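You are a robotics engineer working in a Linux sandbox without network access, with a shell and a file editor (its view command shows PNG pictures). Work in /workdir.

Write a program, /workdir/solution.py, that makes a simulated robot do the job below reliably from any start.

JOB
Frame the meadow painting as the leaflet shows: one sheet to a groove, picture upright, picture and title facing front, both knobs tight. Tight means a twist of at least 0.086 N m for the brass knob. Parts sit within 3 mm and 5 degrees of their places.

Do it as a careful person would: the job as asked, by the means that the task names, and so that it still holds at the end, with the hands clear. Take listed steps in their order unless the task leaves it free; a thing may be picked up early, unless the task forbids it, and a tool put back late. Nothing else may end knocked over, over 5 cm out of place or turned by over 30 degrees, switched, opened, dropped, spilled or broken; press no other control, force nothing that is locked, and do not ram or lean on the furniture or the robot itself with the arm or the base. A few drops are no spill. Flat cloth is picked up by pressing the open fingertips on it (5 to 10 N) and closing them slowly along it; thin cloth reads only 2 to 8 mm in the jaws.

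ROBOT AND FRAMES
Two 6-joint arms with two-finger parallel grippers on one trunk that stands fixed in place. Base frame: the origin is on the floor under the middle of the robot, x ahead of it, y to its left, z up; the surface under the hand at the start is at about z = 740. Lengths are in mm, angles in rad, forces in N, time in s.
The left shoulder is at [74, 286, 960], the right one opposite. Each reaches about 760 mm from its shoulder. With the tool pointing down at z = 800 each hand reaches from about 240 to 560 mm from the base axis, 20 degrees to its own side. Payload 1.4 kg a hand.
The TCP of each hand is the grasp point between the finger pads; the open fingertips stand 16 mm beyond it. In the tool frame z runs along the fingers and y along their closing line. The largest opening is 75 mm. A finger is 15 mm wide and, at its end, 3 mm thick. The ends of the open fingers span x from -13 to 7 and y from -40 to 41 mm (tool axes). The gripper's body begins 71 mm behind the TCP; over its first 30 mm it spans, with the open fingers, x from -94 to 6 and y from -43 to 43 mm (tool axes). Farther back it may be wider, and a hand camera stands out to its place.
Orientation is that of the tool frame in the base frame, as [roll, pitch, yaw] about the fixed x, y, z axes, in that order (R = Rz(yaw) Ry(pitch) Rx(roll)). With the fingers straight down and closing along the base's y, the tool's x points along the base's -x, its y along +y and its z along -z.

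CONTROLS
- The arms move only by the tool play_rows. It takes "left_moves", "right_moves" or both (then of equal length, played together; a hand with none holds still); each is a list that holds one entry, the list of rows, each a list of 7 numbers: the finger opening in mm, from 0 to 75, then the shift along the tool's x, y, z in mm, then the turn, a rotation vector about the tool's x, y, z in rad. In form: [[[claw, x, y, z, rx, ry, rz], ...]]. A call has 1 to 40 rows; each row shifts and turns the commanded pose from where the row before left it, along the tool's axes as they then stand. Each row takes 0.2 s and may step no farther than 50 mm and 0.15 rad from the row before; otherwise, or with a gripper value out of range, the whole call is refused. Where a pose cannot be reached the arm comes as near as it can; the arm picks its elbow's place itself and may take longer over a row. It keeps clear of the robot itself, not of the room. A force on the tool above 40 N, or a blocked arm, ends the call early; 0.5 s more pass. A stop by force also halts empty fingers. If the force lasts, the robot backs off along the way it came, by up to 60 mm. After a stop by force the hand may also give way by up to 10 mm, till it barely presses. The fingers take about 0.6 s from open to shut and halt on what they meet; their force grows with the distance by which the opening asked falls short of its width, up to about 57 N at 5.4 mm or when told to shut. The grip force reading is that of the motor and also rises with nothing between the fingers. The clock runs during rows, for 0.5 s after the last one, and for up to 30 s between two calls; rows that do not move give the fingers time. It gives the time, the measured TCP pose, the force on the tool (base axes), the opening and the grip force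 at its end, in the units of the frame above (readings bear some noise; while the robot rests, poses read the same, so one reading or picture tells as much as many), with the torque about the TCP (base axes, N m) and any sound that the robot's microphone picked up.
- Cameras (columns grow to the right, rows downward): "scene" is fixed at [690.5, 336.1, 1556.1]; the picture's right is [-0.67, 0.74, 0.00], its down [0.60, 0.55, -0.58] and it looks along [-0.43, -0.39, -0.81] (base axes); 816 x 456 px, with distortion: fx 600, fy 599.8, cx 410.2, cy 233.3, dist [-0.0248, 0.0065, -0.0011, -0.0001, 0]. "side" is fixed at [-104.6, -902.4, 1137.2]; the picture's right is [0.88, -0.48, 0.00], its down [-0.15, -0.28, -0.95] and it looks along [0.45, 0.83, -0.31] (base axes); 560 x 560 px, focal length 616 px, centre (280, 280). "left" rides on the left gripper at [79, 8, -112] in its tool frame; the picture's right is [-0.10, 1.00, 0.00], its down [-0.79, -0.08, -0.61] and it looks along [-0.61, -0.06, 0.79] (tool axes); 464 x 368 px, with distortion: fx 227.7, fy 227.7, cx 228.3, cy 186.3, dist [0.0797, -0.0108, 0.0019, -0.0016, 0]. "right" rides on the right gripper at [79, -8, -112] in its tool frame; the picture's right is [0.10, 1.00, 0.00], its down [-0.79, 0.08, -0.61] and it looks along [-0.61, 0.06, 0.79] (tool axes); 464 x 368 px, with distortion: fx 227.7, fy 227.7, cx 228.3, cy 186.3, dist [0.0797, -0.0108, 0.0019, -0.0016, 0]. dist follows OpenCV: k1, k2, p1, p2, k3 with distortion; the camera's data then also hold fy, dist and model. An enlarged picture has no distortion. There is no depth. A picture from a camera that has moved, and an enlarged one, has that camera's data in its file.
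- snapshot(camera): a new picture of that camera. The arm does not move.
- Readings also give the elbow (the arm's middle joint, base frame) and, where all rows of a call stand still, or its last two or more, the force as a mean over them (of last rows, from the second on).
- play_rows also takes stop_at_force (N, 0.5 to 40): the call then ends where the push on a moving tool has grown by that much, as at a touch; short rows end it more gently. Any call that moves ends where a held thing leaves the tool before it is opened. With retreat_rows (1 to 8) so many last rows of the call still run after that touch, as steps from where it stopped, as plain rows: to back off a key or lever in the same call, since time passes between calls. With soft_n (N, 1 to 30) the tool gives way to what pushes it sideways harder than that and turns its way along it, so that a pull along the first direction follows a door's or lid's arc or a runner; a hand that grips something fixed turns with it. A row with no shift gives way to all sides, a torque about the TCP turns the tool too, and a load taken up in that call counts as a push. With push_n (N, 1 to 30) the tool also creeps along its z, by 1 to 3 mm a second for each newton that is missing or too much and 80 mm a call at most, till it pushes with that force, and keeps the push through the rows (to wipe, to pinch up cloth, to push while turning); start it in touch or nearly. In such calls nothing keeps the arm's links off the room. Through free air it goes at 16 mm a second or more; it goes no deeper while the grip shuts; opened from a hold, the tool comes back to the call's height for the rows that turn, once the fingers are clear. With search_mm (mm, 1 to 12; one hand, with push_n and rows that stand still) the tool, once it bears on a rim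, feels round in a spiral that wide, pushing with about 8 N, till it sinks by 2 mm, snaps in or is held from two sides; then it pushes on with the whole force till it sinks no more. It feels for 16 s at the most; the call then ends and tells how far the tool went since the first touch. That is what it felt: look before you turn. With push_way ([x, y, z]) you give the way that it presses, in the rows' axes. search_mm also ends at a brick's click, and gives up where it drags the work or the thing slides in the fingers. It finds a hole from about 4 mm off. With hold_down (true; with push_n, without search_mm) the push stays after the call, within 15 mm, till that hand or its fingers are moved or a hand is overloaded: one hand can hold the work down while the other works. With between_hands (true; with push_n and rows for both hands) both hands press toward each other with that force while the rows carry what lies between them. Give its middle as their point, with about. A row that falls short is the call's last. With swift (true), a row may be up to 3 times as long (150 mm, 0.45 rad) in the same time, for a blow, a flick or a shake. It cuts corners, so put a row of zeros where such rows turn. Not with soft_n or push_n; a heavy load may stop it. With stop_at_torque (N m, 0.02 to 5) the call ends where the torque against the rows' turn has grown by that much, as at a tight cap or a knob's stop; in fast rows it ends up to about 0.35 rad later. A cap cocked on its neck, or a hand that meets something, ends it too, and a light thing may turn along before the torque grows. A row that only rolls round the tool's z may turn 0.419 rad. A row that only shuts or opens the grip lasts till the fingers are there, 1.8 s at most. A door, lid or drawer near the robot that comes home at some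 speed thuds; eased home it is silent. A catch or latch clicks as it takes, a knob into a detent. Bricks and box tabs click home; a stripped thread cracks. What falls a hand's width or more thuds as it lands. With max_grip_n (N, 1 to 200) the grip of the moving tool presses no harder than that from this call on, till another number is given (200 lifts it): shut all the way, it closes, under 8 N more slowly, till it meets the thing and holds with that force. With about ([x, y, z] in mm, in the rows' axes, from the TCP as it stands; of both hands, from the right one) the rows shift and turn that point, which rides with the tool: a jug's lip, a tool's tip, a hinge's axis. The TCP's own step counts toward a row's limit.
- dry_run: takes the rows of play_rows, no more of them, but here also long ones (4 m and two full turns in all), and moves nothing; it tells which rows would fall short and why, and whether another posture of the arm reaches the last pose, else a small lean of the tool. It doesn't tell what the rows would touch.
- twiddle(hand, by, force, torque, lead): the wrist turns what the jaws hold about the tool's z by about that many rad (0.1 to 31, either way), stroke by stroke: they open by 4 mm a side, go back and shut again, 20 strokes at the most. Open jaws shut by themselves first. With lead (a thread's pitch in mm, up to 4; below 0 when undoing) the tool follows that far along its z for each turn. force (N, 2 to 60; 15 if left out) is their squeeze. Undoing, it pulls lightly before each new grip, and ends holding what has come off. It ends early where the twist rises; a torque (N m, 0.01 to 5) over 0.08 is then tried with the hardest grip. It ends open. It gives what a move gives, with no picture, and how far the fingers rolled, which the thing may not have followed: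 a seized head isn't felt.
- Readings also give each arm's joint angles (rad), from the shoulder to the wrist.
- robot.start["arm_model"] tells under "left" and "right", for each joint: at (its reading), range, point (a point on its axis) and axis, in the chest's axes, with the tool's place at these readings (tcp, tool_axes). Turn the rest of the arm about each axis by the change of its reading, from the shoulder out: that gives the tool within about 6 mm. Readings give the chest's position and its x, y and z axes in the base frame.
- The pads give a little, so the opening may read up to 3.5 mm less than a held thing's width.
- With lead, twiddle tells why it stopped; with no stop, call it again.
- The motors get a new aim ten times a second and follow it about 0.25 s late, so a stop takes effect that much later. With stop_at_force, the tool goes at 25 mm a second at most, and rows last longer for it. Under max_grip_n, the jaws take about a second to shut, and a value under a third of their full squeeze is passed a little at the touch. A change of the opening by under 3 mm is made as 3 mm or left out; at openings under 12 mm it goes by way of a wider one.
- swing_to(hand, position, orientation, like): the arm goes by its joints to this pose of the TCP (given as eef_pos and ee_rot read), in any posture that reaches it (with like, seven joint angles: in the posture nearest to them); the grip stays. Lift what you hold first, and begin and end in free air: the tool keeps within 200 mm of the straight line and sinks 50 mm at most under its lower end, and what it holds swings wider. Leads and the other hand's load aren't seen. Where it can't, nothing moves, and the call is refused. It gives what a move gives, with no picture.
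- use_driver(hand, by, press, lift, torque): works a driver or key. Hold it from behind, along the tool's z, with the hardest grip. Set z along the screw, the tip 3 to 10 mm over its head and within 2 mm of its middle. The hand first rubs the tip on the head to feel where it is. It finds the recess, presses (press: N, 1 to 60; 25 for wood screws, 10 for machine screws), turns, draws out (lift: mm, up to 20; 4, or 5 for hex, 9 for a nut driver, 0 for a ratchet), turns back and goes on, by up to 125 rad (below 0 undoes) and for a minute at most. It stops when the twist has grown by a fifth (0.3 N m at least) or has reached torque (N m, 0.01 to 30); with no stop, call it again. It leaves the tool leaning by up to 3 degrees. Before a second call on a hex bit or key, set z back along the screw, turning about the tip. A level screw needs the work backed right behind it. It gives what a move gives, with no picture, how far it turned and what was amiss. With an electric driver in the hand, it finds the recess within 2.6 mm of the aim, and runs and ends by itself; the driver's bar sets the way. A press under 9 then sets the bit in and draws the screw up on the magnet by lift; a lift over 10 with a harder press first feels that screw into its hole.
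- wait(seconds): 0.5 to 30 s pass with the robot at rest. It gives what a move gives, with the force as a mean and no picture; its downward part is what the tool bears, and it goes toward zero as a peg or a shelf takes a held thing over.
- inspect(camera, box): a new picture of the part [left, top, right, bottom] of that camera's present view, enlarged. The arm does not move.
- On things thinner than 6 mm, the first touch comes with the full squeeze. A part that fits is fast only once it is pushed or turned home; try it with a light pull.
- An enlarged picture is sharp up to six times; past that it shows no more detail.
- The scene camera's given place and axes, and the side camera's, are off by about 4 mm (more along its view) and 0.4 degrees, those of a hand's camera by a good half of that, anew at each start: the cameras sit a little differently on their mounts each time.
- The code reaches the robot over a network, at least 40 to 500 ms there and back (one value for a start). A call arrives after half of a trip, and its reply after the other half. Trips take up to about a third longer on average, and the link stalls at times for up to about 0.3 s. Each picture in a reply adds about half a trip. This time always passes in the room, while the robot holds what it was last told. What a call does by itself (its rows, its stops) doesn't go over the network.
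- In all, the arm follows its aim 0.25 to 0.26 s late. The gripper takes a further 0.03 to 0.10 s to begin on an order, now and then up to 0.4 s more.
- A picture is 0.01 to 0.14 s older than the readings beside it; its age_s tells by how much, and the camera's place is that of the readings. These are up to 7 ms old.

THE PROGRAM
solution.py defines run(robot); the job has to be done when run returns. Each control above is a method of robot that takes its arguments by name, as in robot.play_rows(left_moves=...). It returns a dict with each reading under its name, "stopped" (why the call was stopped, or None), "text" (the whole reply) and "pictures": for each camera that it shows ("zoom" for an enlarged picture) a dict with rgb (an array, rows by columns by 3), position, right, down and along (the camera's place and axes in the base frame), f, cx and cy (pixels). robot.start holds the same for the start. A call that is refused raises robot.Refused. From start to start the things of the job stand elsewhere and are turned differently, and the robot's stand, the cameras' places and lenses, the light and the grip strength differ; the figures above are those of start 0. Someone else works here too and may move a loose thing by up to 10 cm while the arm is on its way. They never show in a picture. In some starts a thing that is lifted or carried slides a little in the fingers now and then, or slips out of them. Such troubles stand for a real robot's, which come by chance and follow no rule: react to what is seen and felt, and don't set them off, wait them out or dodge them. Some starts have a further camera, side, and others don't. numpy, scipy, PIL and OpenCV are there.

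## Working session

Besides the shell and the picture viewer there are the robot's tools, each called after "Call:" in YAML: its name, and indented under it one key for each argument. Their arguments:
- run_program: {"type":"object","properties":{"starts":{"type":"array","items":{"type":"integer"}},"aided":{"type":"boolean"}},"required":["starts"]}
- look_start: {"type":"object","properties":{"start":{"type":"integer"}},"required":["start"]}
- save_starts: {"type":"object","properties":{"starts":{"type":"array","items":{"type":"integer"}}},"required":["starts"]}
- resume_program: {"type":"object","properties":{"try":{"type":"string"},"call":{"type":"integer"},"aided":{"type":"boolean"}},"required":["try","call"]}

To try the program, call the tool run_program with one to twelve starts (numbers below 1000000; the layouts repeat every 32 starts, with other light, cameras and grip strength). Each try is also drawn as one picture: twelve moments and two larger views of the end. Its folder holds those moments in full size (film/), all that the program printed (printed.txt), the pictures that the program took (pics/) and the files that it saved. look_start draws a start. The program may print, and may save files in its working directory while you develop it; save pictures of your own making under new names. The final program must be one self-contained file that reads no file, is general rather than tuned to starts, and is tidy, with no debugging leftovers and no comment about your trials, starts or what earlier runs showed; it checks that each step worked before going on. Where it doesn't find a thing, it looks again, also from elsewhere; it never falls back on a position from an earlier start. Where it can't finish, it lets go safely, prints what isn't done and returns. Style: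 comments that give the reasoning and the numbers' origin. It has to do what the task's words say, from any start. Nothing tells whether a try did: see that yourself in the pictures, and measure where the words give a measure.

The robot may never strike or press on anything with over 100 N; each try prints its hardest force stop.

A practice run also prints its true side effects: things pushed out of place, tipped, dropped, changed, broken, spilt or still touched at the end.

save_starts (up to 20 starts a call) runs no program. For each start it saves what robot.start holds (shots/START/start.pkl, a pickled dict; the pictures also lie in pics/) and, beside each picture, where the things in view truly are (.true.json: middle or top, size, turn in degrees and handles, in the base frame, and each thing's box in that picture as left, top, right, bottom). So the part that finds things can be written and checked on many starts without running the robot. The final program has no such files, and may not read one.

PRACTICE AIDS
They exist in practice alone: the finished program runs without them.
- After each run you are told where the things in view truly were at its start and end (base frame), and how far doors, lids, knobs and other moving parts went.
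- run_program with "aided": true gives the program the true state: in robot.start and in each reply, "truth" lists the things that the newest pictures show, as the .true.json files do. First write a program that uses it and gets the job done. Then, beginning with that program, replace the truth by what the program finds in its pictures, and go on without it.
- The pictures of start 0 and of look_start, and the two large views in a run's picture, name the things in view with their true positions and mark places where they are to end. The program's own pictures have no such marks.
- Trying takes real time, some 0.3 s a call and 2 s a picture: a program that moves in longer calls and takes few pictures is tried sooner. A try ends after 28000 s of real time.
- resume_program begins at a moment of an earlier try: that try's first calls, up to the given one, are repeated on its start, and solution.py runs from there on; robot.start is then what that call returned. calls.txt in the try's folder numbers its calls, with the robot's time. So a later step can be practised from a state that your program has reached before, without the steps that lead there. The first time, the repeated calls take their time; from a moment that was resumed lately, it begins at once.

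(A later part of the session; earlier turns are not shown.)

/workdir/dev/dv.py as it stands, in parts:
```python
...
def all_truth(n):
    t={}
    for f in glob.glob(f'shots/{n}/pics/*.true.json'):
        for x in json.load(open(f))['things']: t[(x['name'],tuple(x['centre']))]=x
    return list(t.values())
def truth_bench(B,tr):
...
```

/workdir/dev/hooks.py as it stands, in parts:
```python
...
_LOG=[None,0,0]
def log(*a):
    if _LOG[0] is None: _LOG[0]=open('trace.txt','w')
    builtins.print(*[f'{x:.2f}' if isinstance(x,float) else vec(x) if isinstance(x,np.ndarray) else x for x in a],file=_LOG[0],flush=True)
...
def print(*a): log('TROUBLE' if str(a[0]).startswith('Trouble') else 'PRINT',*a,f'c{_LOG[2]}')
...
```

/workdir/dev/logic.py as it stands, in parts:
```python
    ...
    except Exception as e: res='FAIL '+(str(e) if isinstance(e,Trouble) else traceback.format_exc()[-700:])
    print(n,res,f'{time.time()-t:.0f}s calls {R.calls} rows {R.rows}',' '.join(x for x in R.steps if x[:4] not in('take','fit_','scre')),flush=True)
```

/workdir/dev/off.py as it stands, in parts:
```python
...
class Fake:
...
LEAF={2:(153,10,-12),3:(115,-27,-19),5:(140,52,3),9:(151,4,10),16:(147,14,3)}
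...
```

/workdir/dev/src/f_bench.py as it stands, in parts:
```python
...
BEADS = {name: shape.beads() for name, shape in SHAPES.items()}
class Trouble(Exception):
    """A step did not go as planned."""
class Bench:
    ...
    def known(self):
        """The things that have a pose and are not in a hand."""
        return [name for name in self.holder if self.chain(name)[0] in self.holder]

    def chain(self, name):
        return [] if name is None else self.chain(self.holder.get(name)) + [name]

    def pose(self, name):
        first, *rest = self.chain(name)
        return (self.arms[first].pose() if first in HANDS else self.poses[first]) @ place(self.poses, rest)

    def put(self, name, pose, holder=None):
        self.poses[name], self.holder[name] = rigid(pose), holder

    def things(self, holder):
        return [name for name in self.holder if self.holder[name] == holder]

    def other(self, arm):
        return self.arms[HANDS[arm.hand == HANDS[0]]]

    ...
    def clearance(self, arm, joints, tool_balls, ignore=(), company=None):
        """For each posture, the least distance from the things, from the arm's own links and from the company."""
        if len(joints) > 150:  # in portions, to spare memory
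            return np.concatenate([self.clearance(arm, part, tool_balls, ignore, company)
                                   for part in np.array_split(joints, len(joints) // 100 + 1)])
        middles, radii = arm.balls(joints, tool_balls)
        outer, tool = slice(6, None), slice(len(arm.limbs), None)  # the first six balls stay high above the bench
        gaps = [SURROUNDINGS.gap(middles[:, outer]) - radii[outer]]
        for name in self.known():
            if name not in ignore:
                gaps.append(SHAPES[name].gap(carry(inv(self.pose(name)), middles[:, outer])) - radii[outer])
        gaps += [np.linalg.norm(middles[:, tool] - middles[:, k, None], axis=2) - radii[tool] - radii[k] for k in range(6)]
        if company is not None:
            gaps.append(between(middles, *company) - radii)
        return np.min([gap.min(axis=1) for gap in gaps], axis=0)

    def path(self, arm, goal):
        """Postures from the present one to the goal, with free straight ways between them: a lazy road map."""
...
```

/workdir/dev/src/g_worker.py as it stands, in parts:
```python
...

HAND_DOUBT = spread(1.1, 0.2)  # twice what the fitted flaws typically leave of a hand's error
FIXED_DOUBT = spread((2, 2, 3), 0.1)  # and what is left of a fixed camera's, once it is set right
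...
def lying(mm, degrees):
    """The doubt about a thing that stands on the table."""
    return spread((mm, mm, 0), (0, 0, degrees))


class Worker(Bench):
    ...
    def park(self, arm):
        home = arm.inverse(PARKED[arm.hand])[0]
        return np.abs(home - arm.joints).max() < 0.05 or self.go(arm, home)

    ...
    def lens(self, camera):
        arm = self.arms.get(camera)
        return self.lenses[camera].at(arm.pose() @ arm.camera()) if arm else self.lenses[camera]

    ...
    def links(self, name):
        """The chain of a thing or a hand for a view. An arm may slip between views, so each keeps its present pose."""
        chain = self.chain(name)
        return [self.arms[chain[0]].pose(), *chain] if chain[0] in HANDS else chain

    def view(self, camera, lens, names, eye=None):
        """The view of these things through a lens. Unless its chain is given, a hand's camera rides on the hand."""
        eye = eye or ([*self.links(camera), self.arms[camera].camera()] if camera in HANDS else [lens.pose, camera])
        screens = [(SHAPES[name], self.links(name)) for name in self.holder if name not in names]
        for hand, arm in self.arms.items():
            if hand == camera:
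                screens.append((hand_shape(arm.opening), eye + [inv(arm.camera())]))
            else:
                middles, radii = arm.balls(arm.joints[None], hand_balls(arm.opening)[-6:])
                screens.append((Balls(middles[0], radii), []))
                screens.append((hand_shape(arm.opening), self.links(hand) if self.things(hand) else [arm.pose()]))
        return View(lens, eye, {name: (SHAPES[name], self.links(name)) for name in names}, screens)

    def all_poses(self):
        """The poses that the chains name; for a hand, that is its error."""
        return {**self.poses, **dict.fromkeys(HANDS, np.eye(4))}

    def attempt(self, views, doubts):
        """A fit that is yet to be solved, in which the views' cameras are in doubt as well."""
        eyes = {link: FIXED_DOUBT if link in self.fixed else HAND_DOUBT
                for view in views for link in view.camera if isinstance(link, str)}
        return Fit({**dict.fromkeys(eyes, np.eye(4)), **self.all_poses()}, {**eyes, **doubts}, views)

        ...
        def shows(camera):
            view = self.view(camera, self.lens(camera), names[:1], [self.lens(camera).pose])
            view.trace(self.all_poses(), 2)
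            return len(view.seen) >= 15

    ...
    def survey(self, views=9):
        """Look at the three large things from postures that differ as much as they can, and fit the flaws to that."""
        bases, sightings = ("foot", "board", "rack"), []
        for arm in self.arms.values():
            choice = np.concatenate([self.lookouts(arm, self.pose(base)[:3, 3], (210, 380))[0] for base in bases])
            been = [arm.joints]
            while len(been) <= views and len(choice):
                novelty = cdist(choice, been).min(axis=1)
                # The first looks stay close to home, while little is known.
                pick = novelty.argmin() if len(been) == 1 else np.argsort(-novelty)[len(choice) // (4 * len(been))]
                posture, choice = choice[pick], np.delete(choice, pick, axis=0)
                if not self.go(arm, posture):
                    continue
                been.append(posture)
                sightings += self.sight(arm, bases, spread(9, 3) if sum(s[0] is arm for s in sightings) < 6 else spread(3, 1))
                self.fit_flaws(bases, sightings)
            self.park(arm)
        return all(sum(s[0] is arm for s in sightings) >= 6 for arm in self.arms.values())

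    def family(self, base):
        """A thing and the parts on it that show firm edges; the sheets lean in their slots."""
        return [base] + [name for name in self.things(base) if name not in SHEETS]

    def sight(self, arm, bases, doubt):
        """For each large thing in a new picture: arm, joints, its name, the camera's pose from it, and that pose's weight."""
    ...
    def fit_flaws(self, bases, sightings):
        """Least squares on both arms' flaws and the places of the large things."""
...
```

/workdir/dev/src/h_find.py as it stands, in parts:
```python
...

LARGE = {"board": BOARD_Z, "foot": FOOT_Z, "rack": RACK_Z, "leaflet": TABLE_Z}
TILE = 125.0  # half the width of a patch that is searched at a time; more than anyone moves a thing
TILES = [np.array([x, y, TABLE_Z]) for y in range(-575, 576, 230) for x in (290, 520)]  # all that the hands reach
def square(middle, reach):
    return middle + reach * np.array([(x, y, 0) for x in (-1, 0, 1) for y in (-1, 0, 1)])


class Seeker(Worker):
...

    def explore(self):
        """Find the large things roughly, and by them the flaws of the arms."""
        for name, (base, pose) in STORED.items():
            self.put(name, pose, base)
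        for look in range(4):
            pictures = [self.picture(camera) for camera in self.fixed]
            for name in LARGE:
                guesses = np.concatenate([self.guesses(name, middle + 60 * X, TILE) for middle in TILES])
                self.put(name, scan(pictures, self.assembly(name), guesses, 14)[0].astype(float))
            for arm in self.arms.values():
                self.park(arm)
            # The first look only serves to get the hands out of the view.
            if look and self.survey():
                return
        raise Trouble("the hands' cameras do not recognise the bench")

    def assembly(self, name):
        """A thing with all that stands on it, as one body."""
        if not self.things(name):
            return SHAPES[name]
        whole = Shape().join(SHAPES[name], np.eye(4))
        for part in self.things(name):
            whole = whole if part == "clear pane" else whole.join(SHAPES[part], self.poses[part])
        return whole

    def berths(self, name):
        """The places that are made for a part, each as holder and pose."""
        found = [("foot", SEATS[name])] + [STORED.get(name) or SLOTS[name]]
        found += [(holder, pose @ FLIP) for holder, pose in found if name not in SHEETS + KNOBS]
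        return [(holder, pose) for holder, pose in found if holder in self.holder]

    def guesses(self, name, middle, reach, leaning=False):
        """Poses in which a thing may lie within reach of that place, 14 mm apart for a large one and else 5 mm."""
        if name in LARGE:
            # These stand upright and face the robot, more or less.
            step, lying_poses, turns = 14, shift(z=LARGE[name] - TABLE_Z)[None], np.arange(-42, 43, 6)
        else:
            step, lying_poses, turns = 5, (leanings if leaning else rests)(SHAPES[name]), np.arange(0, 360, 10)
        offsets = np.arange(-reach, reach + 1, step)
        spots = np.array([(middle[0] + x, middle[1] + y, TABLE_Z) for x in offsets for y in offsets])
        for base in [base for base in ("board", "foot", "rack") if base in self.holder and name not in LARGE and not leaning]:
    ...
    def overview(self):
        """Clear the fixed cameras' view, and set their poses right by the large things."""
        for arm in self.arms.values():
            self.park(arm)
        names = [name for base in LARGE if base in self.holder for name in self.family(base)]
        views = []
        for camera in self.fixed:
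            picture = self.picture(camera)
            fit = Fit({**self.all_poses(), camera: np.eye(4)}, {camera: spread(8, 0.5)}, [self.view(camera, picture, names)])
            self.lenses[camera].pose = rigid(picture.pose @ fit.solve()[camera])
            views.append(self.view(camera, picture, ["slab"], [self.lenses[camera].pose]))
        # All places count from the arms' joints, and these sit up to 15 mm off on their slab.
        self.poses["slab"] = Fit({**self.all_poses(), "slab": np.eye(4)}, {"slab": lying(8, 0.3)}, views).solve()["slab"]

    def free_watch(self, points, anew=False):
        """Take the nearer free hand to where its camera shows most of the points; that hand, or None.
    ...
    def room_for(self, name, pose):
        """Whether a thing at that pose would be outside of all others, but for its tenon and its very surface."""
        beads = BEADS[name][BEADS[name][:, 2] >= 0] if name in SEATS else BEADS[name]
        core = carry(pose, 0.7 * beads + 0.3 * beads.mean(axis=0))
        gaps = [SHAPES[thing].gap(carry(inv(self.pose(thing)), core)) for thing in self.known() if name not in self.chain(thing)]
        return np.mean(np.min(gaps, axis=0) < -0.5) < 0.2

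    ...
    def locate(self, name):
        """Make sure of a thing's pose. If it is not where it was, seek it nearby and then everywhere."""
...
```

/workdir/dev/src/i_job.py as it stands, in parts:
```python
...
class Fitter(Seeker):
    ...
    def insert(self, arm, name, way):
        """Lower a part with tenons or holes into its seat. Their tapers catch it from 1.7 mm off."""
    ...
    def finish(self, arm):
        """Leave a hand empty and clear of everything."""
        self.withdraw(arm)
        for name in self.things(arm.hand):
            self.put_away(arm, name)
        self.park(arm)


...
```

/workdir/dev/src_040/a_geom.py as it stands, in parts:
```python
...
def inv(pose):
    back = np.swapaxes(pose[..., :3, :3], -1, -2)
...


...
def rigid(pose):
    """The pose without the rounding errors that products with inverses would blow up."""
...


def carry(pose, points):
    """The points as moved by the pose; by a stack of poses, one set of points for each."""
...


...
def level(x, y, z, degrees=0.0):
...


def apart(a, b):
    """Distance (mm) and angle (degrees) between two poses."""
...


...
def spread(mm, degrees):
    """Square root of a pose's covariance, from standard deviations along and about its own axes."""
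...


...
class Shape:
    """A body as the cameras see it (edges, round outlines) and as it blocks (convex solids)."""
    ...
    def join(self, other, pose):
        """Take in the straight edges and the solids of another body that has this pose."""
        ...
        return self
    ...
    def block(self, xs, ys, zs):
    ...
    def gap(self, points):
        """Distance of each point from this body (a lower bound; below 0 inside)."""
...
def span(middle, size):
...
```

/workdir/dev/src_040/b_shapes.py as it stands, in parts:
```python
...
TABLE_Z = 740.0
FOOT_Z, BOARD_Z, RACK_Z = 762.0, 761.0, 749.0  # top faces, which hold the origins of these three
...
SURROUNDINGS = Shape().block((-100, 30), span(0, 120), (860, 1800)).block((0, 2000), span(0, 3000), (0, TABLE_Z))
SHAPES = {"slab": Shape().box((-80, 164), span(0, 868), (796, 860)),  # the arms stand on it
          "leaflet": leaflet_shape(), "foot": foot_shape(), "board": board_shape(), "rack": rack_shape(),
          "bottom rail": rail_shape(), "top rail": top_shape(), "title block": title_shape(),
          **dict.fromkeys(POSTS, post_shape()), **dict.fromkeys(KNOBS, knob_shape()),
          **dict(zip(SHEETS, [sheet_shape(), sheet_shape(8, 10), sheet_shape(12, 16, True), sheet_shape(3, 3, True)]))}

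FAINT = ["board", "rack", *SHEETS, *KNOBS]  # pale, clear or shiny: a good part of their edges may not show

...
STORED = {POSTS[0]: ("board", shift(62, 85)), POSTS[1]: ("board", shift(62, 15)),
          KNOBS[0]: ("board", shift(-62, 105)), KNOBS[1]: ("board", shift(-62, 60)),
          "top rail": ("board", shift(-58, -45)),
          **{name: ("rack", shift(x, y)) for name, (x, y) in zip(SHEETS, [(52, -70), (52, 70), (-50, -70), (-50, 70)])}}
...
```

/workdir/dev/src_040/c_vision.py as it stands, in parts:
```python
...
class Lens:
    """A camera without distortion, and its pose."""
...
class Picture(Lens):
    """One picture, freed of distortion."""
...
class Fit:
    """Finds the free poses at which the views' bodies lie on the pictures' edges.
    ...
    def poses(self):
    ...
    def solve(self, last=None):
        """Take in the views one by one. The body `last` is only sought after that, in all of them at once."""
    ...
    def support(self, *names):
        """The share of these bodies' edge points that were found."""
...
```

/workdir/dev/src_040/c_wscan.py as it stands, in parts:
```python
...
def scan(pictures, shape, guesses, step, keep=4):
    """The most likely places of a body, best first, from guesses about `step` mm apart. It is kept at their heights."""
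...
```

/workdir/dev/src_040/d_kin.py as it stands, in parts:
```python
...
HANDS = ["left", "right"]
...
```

View /workdir/runs/041_start16/film.png

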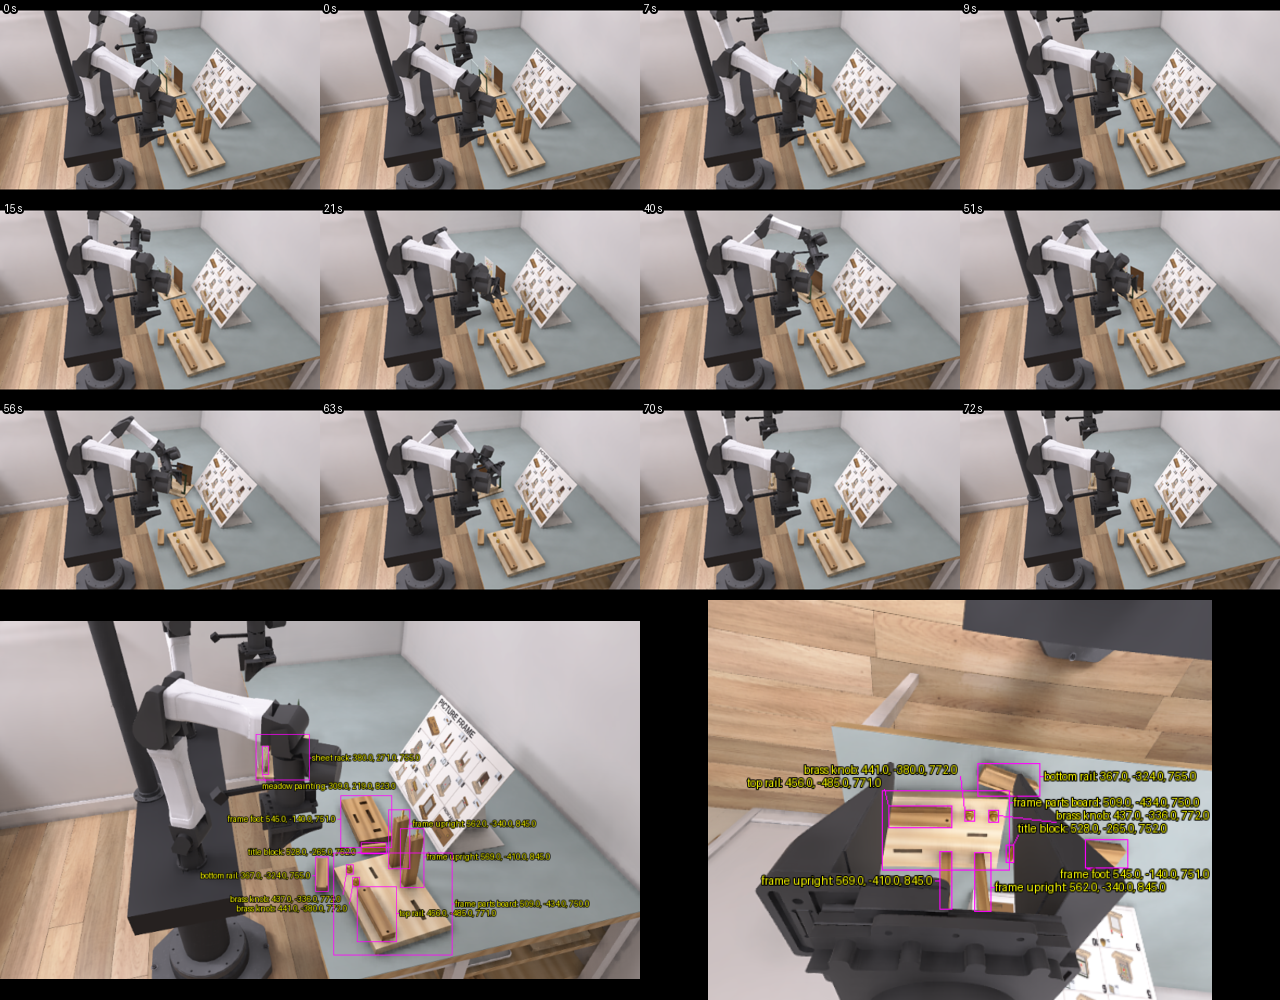

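```bash
cd /workdir; . dev/env; cat > /tmp/t5.py <<'E'
exec(open('dev/off.py').read())
for n in [*range(20),32,33,34,35,36,48]:
    s=pickle.load(open(f'shots/{n}/start.pkl','rb'));p=s['pictures']['scene'];P=Lens(p)
    hit=P.pose[:3,3]+P.pose[:3,2]*(740-P.pose[2,3])/P.pose[2,2]
    print(n,P.pose[:3,3].round(),hit[:2].round(),round(p['f']),p['rgb'].shape[:2],list(s['pictures']),np.round(s['left_eef_pos']),np.round(s['right_eef_pos']))
E
python /tmp/t5.py | sed "s/\['scene', 'right', 'left', 'side'\]/+side/"; ls runs/041_start10/pics | head -12 | tr '\n' ' '; ls runs/040_start3/pics | head -12| tr '\n' ' '; sed -n '1,/^class Fit/p' dev/src/c_vision.py; grep -n SURROUNDINGS -B2 -A3 dev/src/b_shapes.py
```

```text
0 [ 690.  336. 1556.] [258. -56.] 600 (456, 816) +side [270.  45. 986.] [ 279. -184. 1019.]
1 [ 802.  548. 1373.] [188. -96.] 541 (456, 816) +side [350. 186. 964.] [ 260. -461. 1012.]
2 [ 865.  415. 1486.] [286. -76.] 594 (456, 816) +side [297. 150. 964.] [ 260. -472.  963.]
3 [  440. -1086.  1690.] [441. 103.] 600 (456, 816) +side [301. 143. 964.] [ 266. -461.  962.]
4 [ 850.  516. 1552.] [261.  53.] 600 (456, 816) +side [ 319.  235. 1016.] [ 298. -405.  962.]
5 [ 330.  759. 1435.] [407. -64.] 599 (456, 816) +side [ 291.  164. 1023.] [ 291. -419.  997.]
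6 [-296. -634. 1397.] [554. -17.] 600 (456, 816) +side [265.  65. 964.] [ 326. -222. 1010.]
7 [ 822.  196. 1572.] [197. -41.] 530 (456, 816) +side [ 295.  158. 1010.] [ 276. -439.  963.]
8 [ 827.  326. 1630.] [298.  -8.] 600 (456, 816) +side [336. 208. 964.] [ 309. -126.  964.]
9 [ 971.  329. 1496.] [248.  16.] 534 (456, 816) +side [ 287.  168. 1012.] [ 288. -423.  961.]
10 [ 885. -102. 1604.] [293.  19.] 600 (456, 816) +side [283. 177. 997.] [ 308. -128.  964.]
11 [ 883.  236. 1615.] [289. -44.] 592 (456, 816) +side [312. 115. 965.] [ 260. -461. 1015.]
12 [ 826. -656. 1487.] [ 210. -105.] 438 (456, 816) +side [273.  20. 965.] [ 283. -176. 1029.]
13 [ 547. -860. 1434.] [344. -70.] 426 (456, 816) +side [304. 140. 964.] [ 318. -102.  964.]
14 [ 454. -713. 1406.] [380. 131.] 452 (456, 816) +side [ 270.  196. 1028.] [271. -34. 964.]
15 [ 744.  415. 1473.] [ 269. -147.] 547 (456, 816) +side [265.  64. 964.] [ 290. -165. 1022.]
16 [  174. -1128.  1652.] [450. -27.] 600 (456, 816) +side [320.  95. 964.] [ 239. -491.  964.]
17 [ 924.  353. 1631.] [256.   3.] 578 (456, 816) +side [310. 241. 964.] [ 288. -423. 1004.]
18 [ 759.  377. 1561.] [177. -31.] 550 (456, 816) +side [374. 198. 964.] [ 283. -432. 1015.]
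19 [ 443.  659. 1353.] [ 273. -198.] 578 (456, 816) +side [ 254.   99. 1021.] [ 336. -207.  964.]
000_left.json 000_left.png 000_right.json 000_right.png 000_scene.json 000_scene.png 000_side.json 000_side.png 001_scene.json 001_scene.png 005_scene.json 005_scene.png 000_left.json 000_left.png 000_right.json 000_right.png 000_scene.json 000_scene.png 000_side.json 000_side.png 001_scene.json 001_scene.png 002_side.json 002_side.png 

# ---------------------------------------------------------------------------
# Seeing: the edges of the shapes are fitted to the edges in the pictures
# ---------------------------------------------------------------------------

EDGE_FLOOR = 1.6  # tone per pixel; the wood's grain stays under it
EDGE_TRUST = 0.5  # weight of an edge point; neighbours share their errors, so it counts as 1.4 pixels of noise
CREASE = 0.4  # an edge within a body's outline has its own colour on both sides, so it is faint and counts less
BINS = 12  # edges are sorted by direction


class Lens:
    """A camera without distortion, and its pose."""

    def __init__(self, data):
        # OpenCV counts from the middle of the first pixel, the cameras from its corner.
        self.f, self.middle = data["f"], np.array([data["cx"], data["cy"]]) - 0.5
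        self.size, axes = np.array(data["rgb"].shape[1::-1]), np.c_[data["right"], data["down"], data["along"]]
        self.pose = frame(Rotation.from_matrix(axes).as_matrix(), data["position"])

    def at(self, pose):
        moved = copy.copy(self)
        moved.pose = pose
        return moved

    def pixels(self, points):
        """Where points show that are given in the camera's frame."""
        return self.middle + self.f * points[..., :2] / np.maximum(points[..., 2:], 1.0)

    def shows(self, points):
        pixels = self.pixels(points)
        return np.all((pixels >= 3) & (pixels <= self.size - 4), axis=-1) & (points[..., 2] > 0)


class Picture(Lens):
    """One picture, freed of distortion."""

    def __init__(self, data):
        super().__init__(data)
        self.rgb = np.ascontiguousarray(data["rgb"])
        if "dist" in data:
            def matrix(fy):
                return np.array([[self.f, 0, self.middle[0]], [0, fy, self.middle[1]], [0, 0, 1]])
            maps = cv2.initUndistortRectifyMap(matrix(data["fy"]), np.asarray(data["dist"], float), None,
                                               matrix(self.f), self.rgb.shape[1::-1], cv2.CV_32FC1)
            self.rgb = cv2.remap(self.rgb, *maps, cv2.INTER_CUBIC, borderMode=cv2.BORDER_REPLICATE)
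        # The root of the brightness gives edges in the shade the same weight as those in the light.
        self.tone = cv2.GaussianBlur(np.sqrt(self.rgb.astype(np.float32) * 255), (0, 0), 0.8)
        self.explained = np.zeros(self.rgb.shape[:2], np.uint8)  # where edges do not count in a search

    def sample(self, pixels):
        pixels = pixels.astype(np.float32)
        return cv2.remap(self.tone, pixels[..., 0], pixels[..., 1], cv2.INTER_LINEAR, borderMode=cv2.BORDER_REPLICATE)

    def distances(self):
        """For each direction of the normal, every pixel's distance from the next such edge; 255 outside."""
        smooth = cv2.GaussianBlur(self.tone, (0, 0), 0.7)
        gx, gy = (cv2.Sobel(smooth, cv2.CV_32F, *d) for d in ((1, 0), (0, 1)))
        xx, yy, xy = (gx * gx).sum(2), (gy * gy).sum(2), (gx * gy).sum(2)
        angle = 0.5 * np.arctan2(2 * xy, xx - yy)
        strength = np.sqrt(xx + yy) / 8
        floor = max(EDGE_FLOOR, 2.5 * float(np.median(strength)))
        dx, dy = ((strength * f(angle) * 50).astype(np.int16) for f in (np.cos, np.sin))
        found = cv2.Canny(dx, dy, floor * 50, floor * 100, L2gradient=True) > 255 * self.explained
        maps = []
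        for k in range(BINS):
            alike = found & (np.cos(2 * (angle - k * np.pi / BINS)) > np.cos(2 * 16 * DEG))
            faint, firm = (np.minimum(cv2.distanceTransform((~edges).astype(np.uint8), cv2.DIST_L2, 3), 254)
                           for edges in (alike, alike & (strength > 4 * floor)))
            # Faint lines are common and prove little, so even a hit on one counts as 1.3 pixels off.
            maps.append(np.pad(np.minimum(np.hypot(faint, 1.3), firm), 1, constant_values=255))
        return np.array(maps, np.float32)

    def nearness(self, u, v, angles, width):
        """1 for a pixel on an edge with a normal at that angle, a half if it is `width` off."""
        u, v = (np.clip(w + 1.5, 0, size + 1).astype(int) for w, size in zip((u, v), self.size))
        far = self.distances[np.round(angles / np.pi * BINS).astype(int) % BINS, v, u]
        # A point that has left the picture speaks neither for nor against.
        return np.where(far == 255, 0.2, 1 / (1 + (far / width) ** 2))


def place(poses, chain):
    """A chain is a list of poses and names of poses, each given in the frame of the one before."""
    pose = np.eye(4)
    for link in chain:
        pose = pose @ (poses[link] if isinstance(link, str) else link)
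    return pose


class View:
    """A picture, the chain of its camera, the bodies to fit (name: shape, chain) and those that only hide."""

    def __init__(self, picture, camera, bodies, screens=()):
        self.picture, self.camera, self.bodies, self.screens = picture, camera, bodies, list(screens)

    def trace(self, poses, spacing):
        """Pick points on all edges that this view should show."""
        picture, camera = self.picture, place(poses, self.camera)
        blockers = [(shape, inv(place(poses, chain)) @ camera, grow)
                    for group, grow in ((self.bodies.values(), -0.15), (self.screens, 0.6)) for shape, chain in group]
        seen, normals, bodies = [], [], []
        for k, (shape, to_body, _) in enumerate(blockers[:len(self.bodies)]):
            ends = carry(inv(to_body), shape.outline(to_body[:3, 3]))
            ends = ends[ends[..., 2].min(axis=1) > 15]
            way = np.diff(picture.pixels(ends), axis=1)[:, 0]
            length = np.linalg.norm(way, axis=1)
            counts = np.where(length < 1.5, 0, np.clip(np.round(length / spacing), 1, 400)).astype(int)
            index = np.repeat(np.arange(len(ends)), counts)
            part = ((np.arange(len(index)) - (counts.cumsum() - counts)[index] + 0.5) / counts[index])[:, None]
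            # Spaced evenly in the picture, not along the edge.
            part = part * ends[index, 0, 2:] / (part * ends[index, 0, 2:] + (1 - part) * ends[index, 1, 2:])
            seen.append(ends[index, 0] * (1 - part) + ends[index, 1] * part)
            normals.append(unit(way[index])[:, ::-1] * (1, -1))
            bodies.append(np.full(len(index), k))
        seen, normals, bodies = map(np.concatenate, (seen, normals, bodies))
        clear = picture.shows(seen)
        for blocker, to_body, grow in blockers:
            clear[clear] = ~blocker.hides(carry(to_body, seen[clear]), to_body[:3, 3], grow)
        self.seen, self.normals, bodies = seen[clear], normals[clear], bodies[clear]
        self.names, self.weights, self.points = np.array(list(self.bodies))[bodies], np.ones(len(bodies)), {}
        for k, (name, (shape, to_body, _)) in enumerate(zip(self.bodies, blockers)):
            own, aside = self.seen[bodies == k], 0.4 * np.pad(self.normals[bodies == k], ((0, 0), (0, 1)))
            within = [shape.hides(carry(to_body, 1.5 * (own + side * aside)), to_body[:3, 3], 0) for side in (-1, 1)]
            self.points[name], self.weights[bodies == k] = carry(to_body, own), np.where(within[0] & within[1], CREASE, 1)

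    def project(self, poses):
        to_camera = inv(place(poses, self.camera))
        return self.picture.pixels(np.concatenate(
            [carry(to_camera @ place(poses, chain), self.points[name]) for name, (_, chain) in self.bodies.items()]))

    def match(self, reach):
        """Offset along the normal from each traced point to the most fitting edge, and that edge's worth."""
        if not len(self.seen):
            return np.zeros(0), np.zeros(0)
        steps = np.arange(-2 * reach - 2, 2 * reach + 2.1, 0.5)
        across = self.picture.pixels(self.seen)[:, None] + steps[:, None] * self.normals[:, None]
        along = self.normals[:, None, ::-1] * (1, -1)
        tone = np.mean([self.picture.sample(across + t * along) for t in (-2, -1, 0, 1, 2)], axis=0)
        slope = np.linalg.norm(tone[:, 2:] - tone[:, :-2], axis=2)
        before, at, after = slope[:, :-2], slope[:, 1:-1], slope[:, 2:]
        steps = steps[2:-2]
        worth = at ** 2 / (at ** 2 + (2 * EDGE_FLOOR) ** 2)
        score = np.where((at >= before) & (at > after), worth * at ** 0.25, 0) * np.exp(-0.5 * (steps / reach) ** 2)
        row, best = np.arange(len(score)), score.argmax(axis=1)
        bend = np.minimum(before - 2 * at + after, -1e-6)[row, best]
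        offset = steps[best] + 0.5 * np.clip(0.5 * (before - after)[row, best] / bend, -1, 1)
        return offset, np.where(score[row, best] > 0, worth[row, best], 0)

    def insight(self, poses, name, spots, found=False):
        """For each spot, what this view tells of how one body lies to the others there, as an inverse covariance.

        That is by the edges that should show, or only by those that are `found` in the picture.
        """
        self.trace(poses, 4)
        # An edge fixes a body across the plane through itself and the eye; 10 mm of it do so to 0.4 mm.
        camera, weights = place(poses, self.camera), self.weights * 4 * self.seen[:, 2] / self.picture.f * 0.6
        planes = unit(np.c_[self.normals, -(self.normals * self.seen[:, :2]).sum(axis=1) / self.seen[:, 2]]) @ camera[:3, :3].T
        if found:
            weights = weights * lies_on(*self.match(1.2))
        weights = weights * np.exp(-0.5 * (cdist(spots, carry(camera, self.seen)) / 28) ** 2)
        doubts = [np.linalg.inv(np.einsum("sn,ni,nj->sij", weights * pick, planes, planes) + 1e-4 * np.eye(3))
                  for pick in (self.names == name, self.names != name)]
        return np.linalg.inv(sum(doubts) + 0.25 ** 2 * np.eye(3))  # the shapes are true to about 0.25 mm


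def lies_on(offset, worth):
    return (np.abs(offset) < 1.0) & (worth > 0.3)


class Fit:
108-
109-# The robot's mast, and the table.
110:SURROUNDINGS = Shape().block((-100, 30), span(0, 120), (860, 1800)).block((0, 2000), span(0, 3000), (0, TABLE_Z))
111-
112-SHAPES = {"slab": Shape().box((-80, 164), span(0, 868), (796, 860)),  # the arms stand on it
113-          "leaflet": leaflet_shape(), "foot": foot_shape(), "board": board_shape(), "rack": rack_shape(),Traceback (most recent call last):
  File "/tmp/t5.py", line 3, in <module>
    s=pickle.load(open(f'shots/{n}/start.pkl','rb'));p=s['pictures']['scene'];P=Lens(p)
                  ~~~~^^^^^^^^^^^^^^^^^^^^^^^^^^^^^
FileNotFoundError: [Errno 2] No such file or directory: 'shots/32/start.pkl'
```

```bash
cd /workdir; . dev/env; grep -n "def all_truth" -A32 dev/dv.py | cut -c1-200; cat > dev/t_spot.py <<'E'
exec(open('dev/off.py').read())
cams=sys.argv[1].split(',')
for n in map(int,sys.argv[2:]):
    R=Fake(n);T=truth_bench(Fitter(R),all_truth(n))
    if n in LEAF: x,y,a=LEAF[n];T.put('leaflet',T.pose('foot')@level(x,y,TABLE_Z-FOOT_Z,a))
    for cam in cams:
        W=Fitter(R);out=[];t=time.time()
        for name,(base,pose) in STORED.items(): W.poses[name],W.holder[name]=pose,base
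        P=Picture(R.start['pictures'][cam]);P.pose=W.lens(cam).pose
        for name in LARGE:
            W.holder={'slab':None,**{k:b for k,(b,p) in STORED.items() if b==name}}
            g=np.concatenate([W.guesses(name,m+60*X,TILE) for m in TILES]);res=[]
            for r in scan([P],W.assembly(name),g,14,3):
                W.put(name,r);v=W.view(cam,P,W.family(name),[P.pose,'cam'])
                f=Fit({**W.all_poses(),'cam':np.eye(4)},{name:lying(5,2),'cam':spread(4,.4) if cam in W.fixed else spread(9,2.5)},[v]).solve()
                far,ang=apart(f[name],T.pose(name));res.append((sum(f.count.values()),f.support(*f.bodies),far<45 and ang<10,far))
            good=[x for x in res if x[2]];bad=[x for x in res if not x[2]]
            s=lambda xs:'%d/%.2f'%max(xs,key=lambda x:x[1])[:2] if xs else '-'
            out.append(f"{name[:4]} {s(good):9}{'(%d)'%good[0][3] if good else '':5}|{s(bad):9}")
        print(f'{n:2} {cam[:2]}',*out,f'{time.time()-t:.0f}s',flush=True)
E
(python dev/t_spot.py scene 0 1 2 3 4 5 6 7 8 9 > /tmp/a.txt & python dev/t_spot.py scene 10 11 12 13 14 15 16 17 18 19 > /tmp/b.txt; wait); cat /tmp/a.txt /tmp/b.txt
```

```text
49:def all_truth(n):
50-    t={}
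51-    for f in glob.glob(f'shots/{n}/pics/*.true.json'):
52-        for x in json.load(open(f))['things']: t[(x['name'],tuple(x['centre']))]=x
53-    return list(t.values())
54-def truth_bench(B,tr):
55-    t={x['name']:x for x in tr};P=true_world(tr);flat=spread((3,3,0),(0,0,1))
56-    for n in('foot','board','rack'): B.put(n,P[n])
57-    for n,(b,T) in STORED.items(): B.put(n,T,b)
58-    if 'frame leaflet' in t: L=tpose(t['frame leaflet']);L[2,3]=740;B.put('leaflet',L@shift(-96.5))
59-    else: B.put('leaflet',level(P['foot'][0,3]+110,P['foot'][1,3],740))
60-    for n in('bottom rail','title block'):
61-        if n in t: B.put(n,tpose(t[n])@turn(Y,t[n]['tilt'])@shift(z=-5 if n[0]=='b' else -4))
62-    return B
63-import glob
 0 sc boar 283/0.92 (5)  |-         foot 116/0.96 (8)  |51/0.35   rack 238/0.82 (8)  |-         leaf 185/0.94 (4)  |-         3s
 1 sc boar 255/0.92 (1)  |-         foot 87/0.81  (2)  |57/0.63   rack 156/0.75 (2)  |-         leaf 179/0.96 (2)  |-         3s
 2 sc boar 237/0.81 (5)  |-         foot 114/0.96 (4)  |-         rack 135/0.55 (4)  |-         leaf 100/0.56 (3)  |78/0.57   2s
 3 sc boar 190/0.84 (1)  |-         foot 66/0.87  (4)  |-         rack 111/0.87 (3)  |-         leaf 119/0.98 (2)  |-         2s
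 4 sc boar 288/0.91 (11) |-         foot 118/0.98 (11) |76/0.70   rack 191/0.79 (9)  |-         leaf 153/0.88 (10) |-         2s
 5 sc boar 157/0.74 (8)  |87/0.48   foot 86/0.82  (7)  |-         rack 159/0.76 (4)  |-         leaf 122/0.72 (2)  |-         2s
 6 sc boar 348/0.88 (2)  |-         foot 58/0.95  (9)  |77/0.59   rack 101/0.86 (11) |64/0.49   leaf 57/0.60  (16) |-         2s
 7 sc boar 269/0.89 (1)  |-         foot 116/1.00 (4)  |-         rack 204/0.81 (5)  |-         leaf 118/0.87 (2)  |85/0.56   2s
 8 sc boar 307/0.92 (10) |-         foot 118/0.99 (9)  |62/0.48   rack 216/0.83 (10) |104/0.45  leaf 170/0.94 (7)  |-         2s
 9 sc boar 277/0.91 (1)  |-         foot 109/0.96 (1)  |-         rack 166/0.75 (0)  |-         leaf 139/0.86 (1)  |-         2s
10 sc boar 379/0.93 (6)  |-         foot 121/0.96 (7)  |54/0.44   rack 208/0.84 (7)  |-         leaf -             |88/0.52   3s
11 sc boar 293/0.90 (6)  |-         foot 113/0.96 (7)  |-         rack 209/0.79 (6)  |-         leaf 131/0.90 (4)  |-         3s
12 sc boar 241/0.86 (7)  |-         foot 84/0.99  (6)  |59/0.51   rack 101/0.89 (3)  |-         leaf 155/0.86 (7)  |-         2s
13 sc boar 225/0.89 (8)  |-         foot 58/0.91  (6)  |-         rack 94/0.85  (6)  |-         leaf 119/0.97 (5)  |-         2s
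14 sc boar 242/0.94 (6)  |-         foot 61/0.84  (6)  |-         rack 104/0.87 (11) |-         leaf 117/0.94 (5)  |-         2s
15 sc boar 243/0.93 (7)  |-         foot 100/0.93 (7)  |61/0.68   rack 207/0.84 (6)  |-         leaf 178/0.89 (10) |-         2s
16 sc boar 253/0.93 (7)  |-         foot 65/0.94  (8)  |0/0.00    rack 46/0.74  (11) |27/0.53   leaf 98/0.89  (6)  |-         2s
17 sc boar 271/0.91 (3)  |-         foot 110/0.99 (2)  |-         rack 199/0.78 (1)  |-         leaf 136/0.88 (1)  |105/0.76  2s
18 sc boar 278/0.94 (4)  |-         foot 112/0.98 (5)  |-         rack 192/0.85 (6)  |96/0.52   leaf 139/0.86 (6)  |-         2s
19 sc boar 194/0.81 (4)  |-         foot 93/0.92  (4)  |27/0.44   rack 128/0.82 (5)  |-         leaf 166/0.98 (4)  |100/0.62  2s
```

```bash
cd /workdir; . dev/env; (python dev/t_spot.py left,right 0 2 3 5 6 8 > /tmp/a.txt & python dev/t_spot.py left,right 10 12 13 14 16 17 > /tmp/b.txt; wait); cat /tmp/a.txt /tmp/b.txt
```

```text
 0 le boar -             |122/0.43  foot 110/0.95 (17) |61/0.53   rack 183/0.90 (13) |105/0.53  leaf -             |39/0.58   3s
 0 ri boar 273/0.76 (28) |-         foot 89/0.88  (29) |69/0.68   rack 73/0.44  (35) |57/0.39   leaf -             |62/0.70   2s
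 2 le boar -             |115/0.53  foot 54/0.76  (31) |50/0.69   rack 150/0.82 (20) |-         leaf -             |67/0.74   2s
 2 ri boar 212/0.91 (10) |104/0.49  foot 65/0.71  (32) |51/0.60   rack -             |81/0.43   leaf -             |53/0.71   2s
 3 le boar 117/0.59 (11) |104/0.44  foot 54/0.92  (5)  |22/0.50   rack 180/0.84 (8)  |35/0.47   leaf -             |77/0.57   2s
 3 ri boar 187/0.71 (23) |122/0.51  foot 35/0.57  (39) |38/0.61   rack -             |45/0.30   leaf -             |50/0.64   2s
 5 le boar 122/0.47 (43) |132/0.51  foot 43/0.80  (32) |55/0.66   rack 163/0.86 (9)  |49/0.55   leaf -             |47/0.59   2s
 5 ri boar 200/0.84 (20) |-         foot 61/0.87  (43) |58/0.54   rack -             |104/0.55  leaf -             |57/0.67   2s
 6 le boar -             |110/0.57  foot 79/0.79  (24) |45/0.75   rack 179/0.67 (22) |142/0.54  leaf -             |39/0.62   2s
 6 ri boar 303/0.80 (12) |-         foot 103/0.89 (3)  |62/0.43   rack 106/0.69 (14) |77/0.51   leaf 25/0.57  (33) |60/0.77   2s
 8 le boar -             |135/0.46  foot 93/0.94  (25) |-         rack 197/0.92 (5)  |-         leaf -             |40/0.62   2s
 8 ri boar 346/0.89 (10) |245/0.66  foot 96/0.93  (10) |80/0.59   rack 81/0.66  (39) |55/0.32   leaf -             |55/0.69   2s
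10 le boar -             |76/0.42   foot 87/0.98  (2)  |-         rack 183/0.88 (1)  |-         leaf 49/0.91  (11) |27/0.87   3s
10 ri boar 303/0.79 (14) |-         foot 90/0.96  (10) |43/0.54   rack 90/0.68  (36) |71/0.52   leaf -             |43/0.61   2s
12 le boar -             |220/0.56  foot 100/0.90 (13) |99/0.67   rack 228/0.80 (10) |-         leaf 42/0.78  (17) |87/0.83   3s
12 ri boar 215/0.60 (17) |-         foot 77/0.75  (15) |38/0.46   rack 106/0.61 (13) |63/0.40   leaf -             |37/0.46   2s
13 le boar -             |158/0.54  foot 87/0.91  (4)  |64/0.56   rack 201/0.90 (5)  |-         leaf -             |45/0.80   2s
13 ri boar 282/0.87 (25) |-         foot 82/0.81  (14) |35/0.51   rack 112/0.76 (25) |-         leaf -             |37/0.63   2s
14 le boar 91/0.72  (17) |89/0.33   foot 90/0.97  (15) |46/0.58   rack 170/0.87 (12) |-         leaf -             |40/0.55   2s
14 ri boar 253/0.84 (14) |-         foot 61/0.74  (26) |25/0.58   rack -             |82/0.59   leaf -             |52/0.64   2s
16 le boar -             |94/0.41   foot 49/0.77  (24) |59/0.64   rack 160/0.85 (15) |107/0.60  leaf -             |59/0.57   2s
16 ri boar 125/0.83 (15) |-         foot -             |61/0.66   rack -             |81/0.56   leaf -             |43/0.70   2s
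17 le boar -             |119/0.42  foot 94/0.82  (10) |-         rack 226/0.92 (3)  |119/0.66  leaf 34/0.63  (24) |38/0.51   2s
17 ri boar 293/0.79 (5)  |-         foot 40/0.89  (16) |51/0.65   rack -             |132/0.57  leaf -             |83/0.85   2s
```

```bash
cd /workdir; . dev/env; cat > /tmp/e3.py <<'E'
import sys;sys.path.insert(0,'dev');from sub import sub
sub('b_shapes.py','''.block((0, 2000), span(0, 3000), (0, TABLE_Z))
''','''.block((0, 2000), span(0, 3000), (0, TABLE_Z))
# Till the large things are found, the hands stay above the uprights' studs, and farther out above the leaflet.
UNEXPLORED = Shape().join(SURROUNDINGS, np.eye(4)).block((170, 2000), span(0, 3000), (0, 935))
UNEXPLORED.block((600, 2000), span(0, 3000), (0, 985))
''')
sub('b_shapes.py','''FAINT = [''','''LARGE = {"board": BOARD_Z, "foot": FOOT_Z, "rack": RACK_Z, "leaflet": TABLE_Z}  # each with its origin's height
FAINT = [''')
sub('h_find.py','''LARGE = {"board": BOARD_Z, "foot": FOOT_Z, "rack": RACK_Z, "leaflet": TABLE_Z}
''','')
sub('f_bench.py','''        gaps = [SURROUNDINGS.gap(middles[:, outer]) - radii[outer]]''','''        gaps = [(UNEXPLORED if self.unexplored() else SURROUNDINGS).gap(middles[:, outer]) - radii[outer]]''')
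sub('f_bench.py','''    def chain(self, name):''','''    def unexplored(self):
        return [name for name in LARGE if name not in self.holder]

    def chain(self, name):''')
sub('g_worker.py','''        screens = [(SHAPES[name], self.links(name)) for name in self.holder if name not in names]
''','''        held = [name for hand in HANDS for name in self.things(hand)]
        screens = [(SHAPES[name], self.links(name)) for name in self.known() + held if name not in names]
''')
s=open('dev/src/h_find.py').read()
a=s.index('    def explore(self):');b=s.index('    def assembly(self')
s=s[:a]+'''    def explore(self):
        """Find the large things roughly, and by them the flaws of the arms."""
        for name, (base, pose) in STORED.items():
            self.put(name, pose, base)
        for arm in self.arms.values():
            self.park(arm)
        self.spot({camera: self.picture(camera) for camera in self.fixed}, RAW_FIXED)
        # What the fixed cameras do not show well, the hands' cameras seek from high up.
        for _, x, y in itertools.product(range(3), (680, 430), (0, 280, -330)):
            hand = self.unexplored() and self.free_watch(square((x, y, 880), 200), anew=True)
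            if hand:
                self.spot({hand: self.aligned(hand, RAW_HAND)}, RAW_HAND / 2)
        if self.unexplored():
            raise Trouble(f"the {self.unexplored()[0]} is nowhere to be seen")
        if not any(self.survey() for _ in range(3)):
            raise Trouble("the hands' cameras do not recognise the bench")

    def spot(self, pictures, doubt):
        """Put those large things on the bench that these pictures show nearly whole."""
        for name in self.unexplored():
            guesses, fits = np.concatenate([self.guesses(name, middle + 60 * X, TILE) for middle in TILES]), []
            for rival in scan(pictures.values(), self.assembly(name), guesses, 14, 3):
                self.put(name, rival.astype(float))
                views = [self.view(camera, picture, self.family(name), [picture.pose, camera + " picture"])
                         for camera, picture in pictures.items()]
                fit = self.attempt(views, {name: lying(5, 2), **{view.camera[1]: doubt for view in views}}).solve()
                # A few edges of a thing that is mostly out of the picture or hidden would fit in many places.
                share = max(picture.shows(carry(inv(picture.pose) @ fit[name], BEADS[name])).mean() for picture in pictures.values())
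                fits += [fit] * bool(share > 0.7 and sum(fit.count.values()) > 55 and fit.support(*fit.bodies) > 0.7
                                     and self.room_for(name, fit[name]))
                del self.holder[name]
            if fits:
                self.put(name, max(fits, key=lambda fit: fit.support(*fit.bodies))[name])

    def aligned(self, camera, doubt):
        """A new picture whose pose is set right by the large things that are known."""
        picture = self.picture(camera)
        names = [name for base in LARGE if base in self.holder for name in self.family(base)]
        if names:
            view = self.view(camera, picture, names, [picture.pose, "picture"])
            picture.pose = rigid(picture.pose @ self.attempt([view], {"picture": doubt}).solve()["picture"])
        return picture

'''+s[b:]
open('dev/src/h_find.py','w').write(s)
sub('h_find.py','''        names = [name for base in LARGE if base in self.holder for name in self.family(base)]
        views = []
        for camera in self.fixed:
            picture = self.picture(camera)
            fit = Fit({**self.all_poses(), camera: np.eye(4)}, {camera: spread(8, 0.5)}, [self.view(camera, picture, names)])
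            self.lenses[camera].pose = rigid(picture.pose @ fit.solve()[camera])
            views.append(self.view(camera, picture, ["slab"], [self.lenses[camera].pose]))
''','''        views = []
        for camera in self.fixed:
            picture = self.aligned(camera, RAW_FIXED)
            self.lenses[camera].pose = picture.pose
            views.append(self.view(camera, picture, ["slab"], [picture.pose]))
''')
sub('g_worker.py','''HAND_DOUBT = spread(1.1''','''RAW_HAND, RAW_FIXED = spread(9, 3), spread(8, 0.5)  # the cameras' errors at the start, the arms' own offset included
HAND_DOUBT = spread(1.1''')
sub('g_worker.py','''                sightings += self.sight(arm, bases, spread(9, 3) if sum(s[0] is arm for s in sightings) < 6 else spread(3, 1))''','''                sightings += self.sight(arm, bases, RAW_HAND / (1 if sum(s[0] is arm for s in sightings) < 6 else 3))''')
sub('g_worker.py','''        bases, sightings = ("foot", "board", "rack"), []
        for arm in self.arms.values():
''','''        bases, sightings = ("foot", "board", "rack"), []
        for arm in self.arms.values():
            self.park(self.other(arm))
''')
sub('g_worker.py','''                self.fit_flaws(bases, sightings)
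            self.park(arm)
''','''                self.fit_flaws(bases, sightings)
''')
E
python /tmp/e3.py; grep -n "def join" -A12 dev/src/a_geom.py; grep -n "def block" -A4 dev/src/a_geom.py; cat > dev/expl.py <<'E'
def dev_main(R):
    R.start={**R.start,'pictures':{c:p for c,p in R.start['pictures'].items() if c!='side'}}
    W=Fitter(R);spot=W.spot;first=[1]
    def sp(pics,doubt):
        if BLIND and first: first.pop();pics_=None;old=W.unexplored;keep=list(LARGE)[int(abs(R.start['left_eef_pos'][0])*10)%3];W.unexplored=lambda:[keep];spot(pics,doubt);del W.unexplored
        else: spot(pics,doubt)
        for c,p in pics.items(): _LOG[1]+=1;cv2.imwrite(f'L{_LOG[1]:03d}.jpg',p.rgb[...,::-1])
        log('spot',*pics,W.unexplored(),f'c{_LOG[2]} cpu{time.process_time():.0f}')
    W.spot=sp;W.explore()
    for n in LARGE: W.locate(n)
    W.finish(W.arms['left'])
BLIND=0
E
sed -i 's/^BLIND=0/BLIND=1/' dev/expl.py; dev/mk.sh expl; python dev/smoke.py 10 12 2>&1 | tail -12 | cut -c1-200
```

```text
133:    def join(self, other, pose):
134-        """Take in the straight edges and the solids of another body that has this pose."""
135-        self.edges += list(carry(pose, other.edges))
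136-        self.solids += [planes @ inv(pose) for planes in other.solids]
137-        self.corners = np.r_[self.corners, carry(pose, other.corners)]
138-        return self
139-
140-    def line(self, *points):
141-        self.edges += [(a, b) for a, b in zip(points, points[1:])]
142-        return self
143-
144-    def block(self, xs, ys, zs):
145-        return self.solid(list(itertools.product(xs, ys, zs)))
144:    def block(self, xs, ys, zs):
145-        return self.solid(list(itertools.product(xs, ys, zs)))
146-
147-    def box(self, xs, ys, zs):
148-        for z in zs:
    G={'__name__':'sol'};exec(compile(src,'solution.py','exec'),G);np=G['np'];Rot=G['Rotation']
                         ~~~~^^^^^^^^^^^^^^^^^^^^^^^^^^^^^^^^^^^^^
  File "solution.py", line 349, in <module>
    UNEXPLORED = Shape().join(SURROUNDINGS, np.eye(4)).block((170, 2000), span(0, 3000), (0, 935))
                 ~~~~~~~~~~~~^^^^^^^^^^^^^^^^^^^^^^^^^
  File "solution.py", line 135, in join
    self.edges += list(carry(pose, other.edges))
                       ~~~~~^^^^^^^^^^^^^^^^^^^
  File "solution.py", line 66, in carry
    return np.asarray(points, float) @ np.swapaxes(pose[..., :3, :3], -1, -2) + offset
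           ~~~~~~~~~~~~~~~~~~~~~~~~~~^~~~~~~~~~~~~~~~~~~~~~~~~~~~~~~~~~~~~~~~
ValueError: matmul: Input operand 1 has a mismatch in its core dimension 0, with gufunc signature (n?,k),(k,m?)->(n?,m?) (size 3 is different from 0)
```

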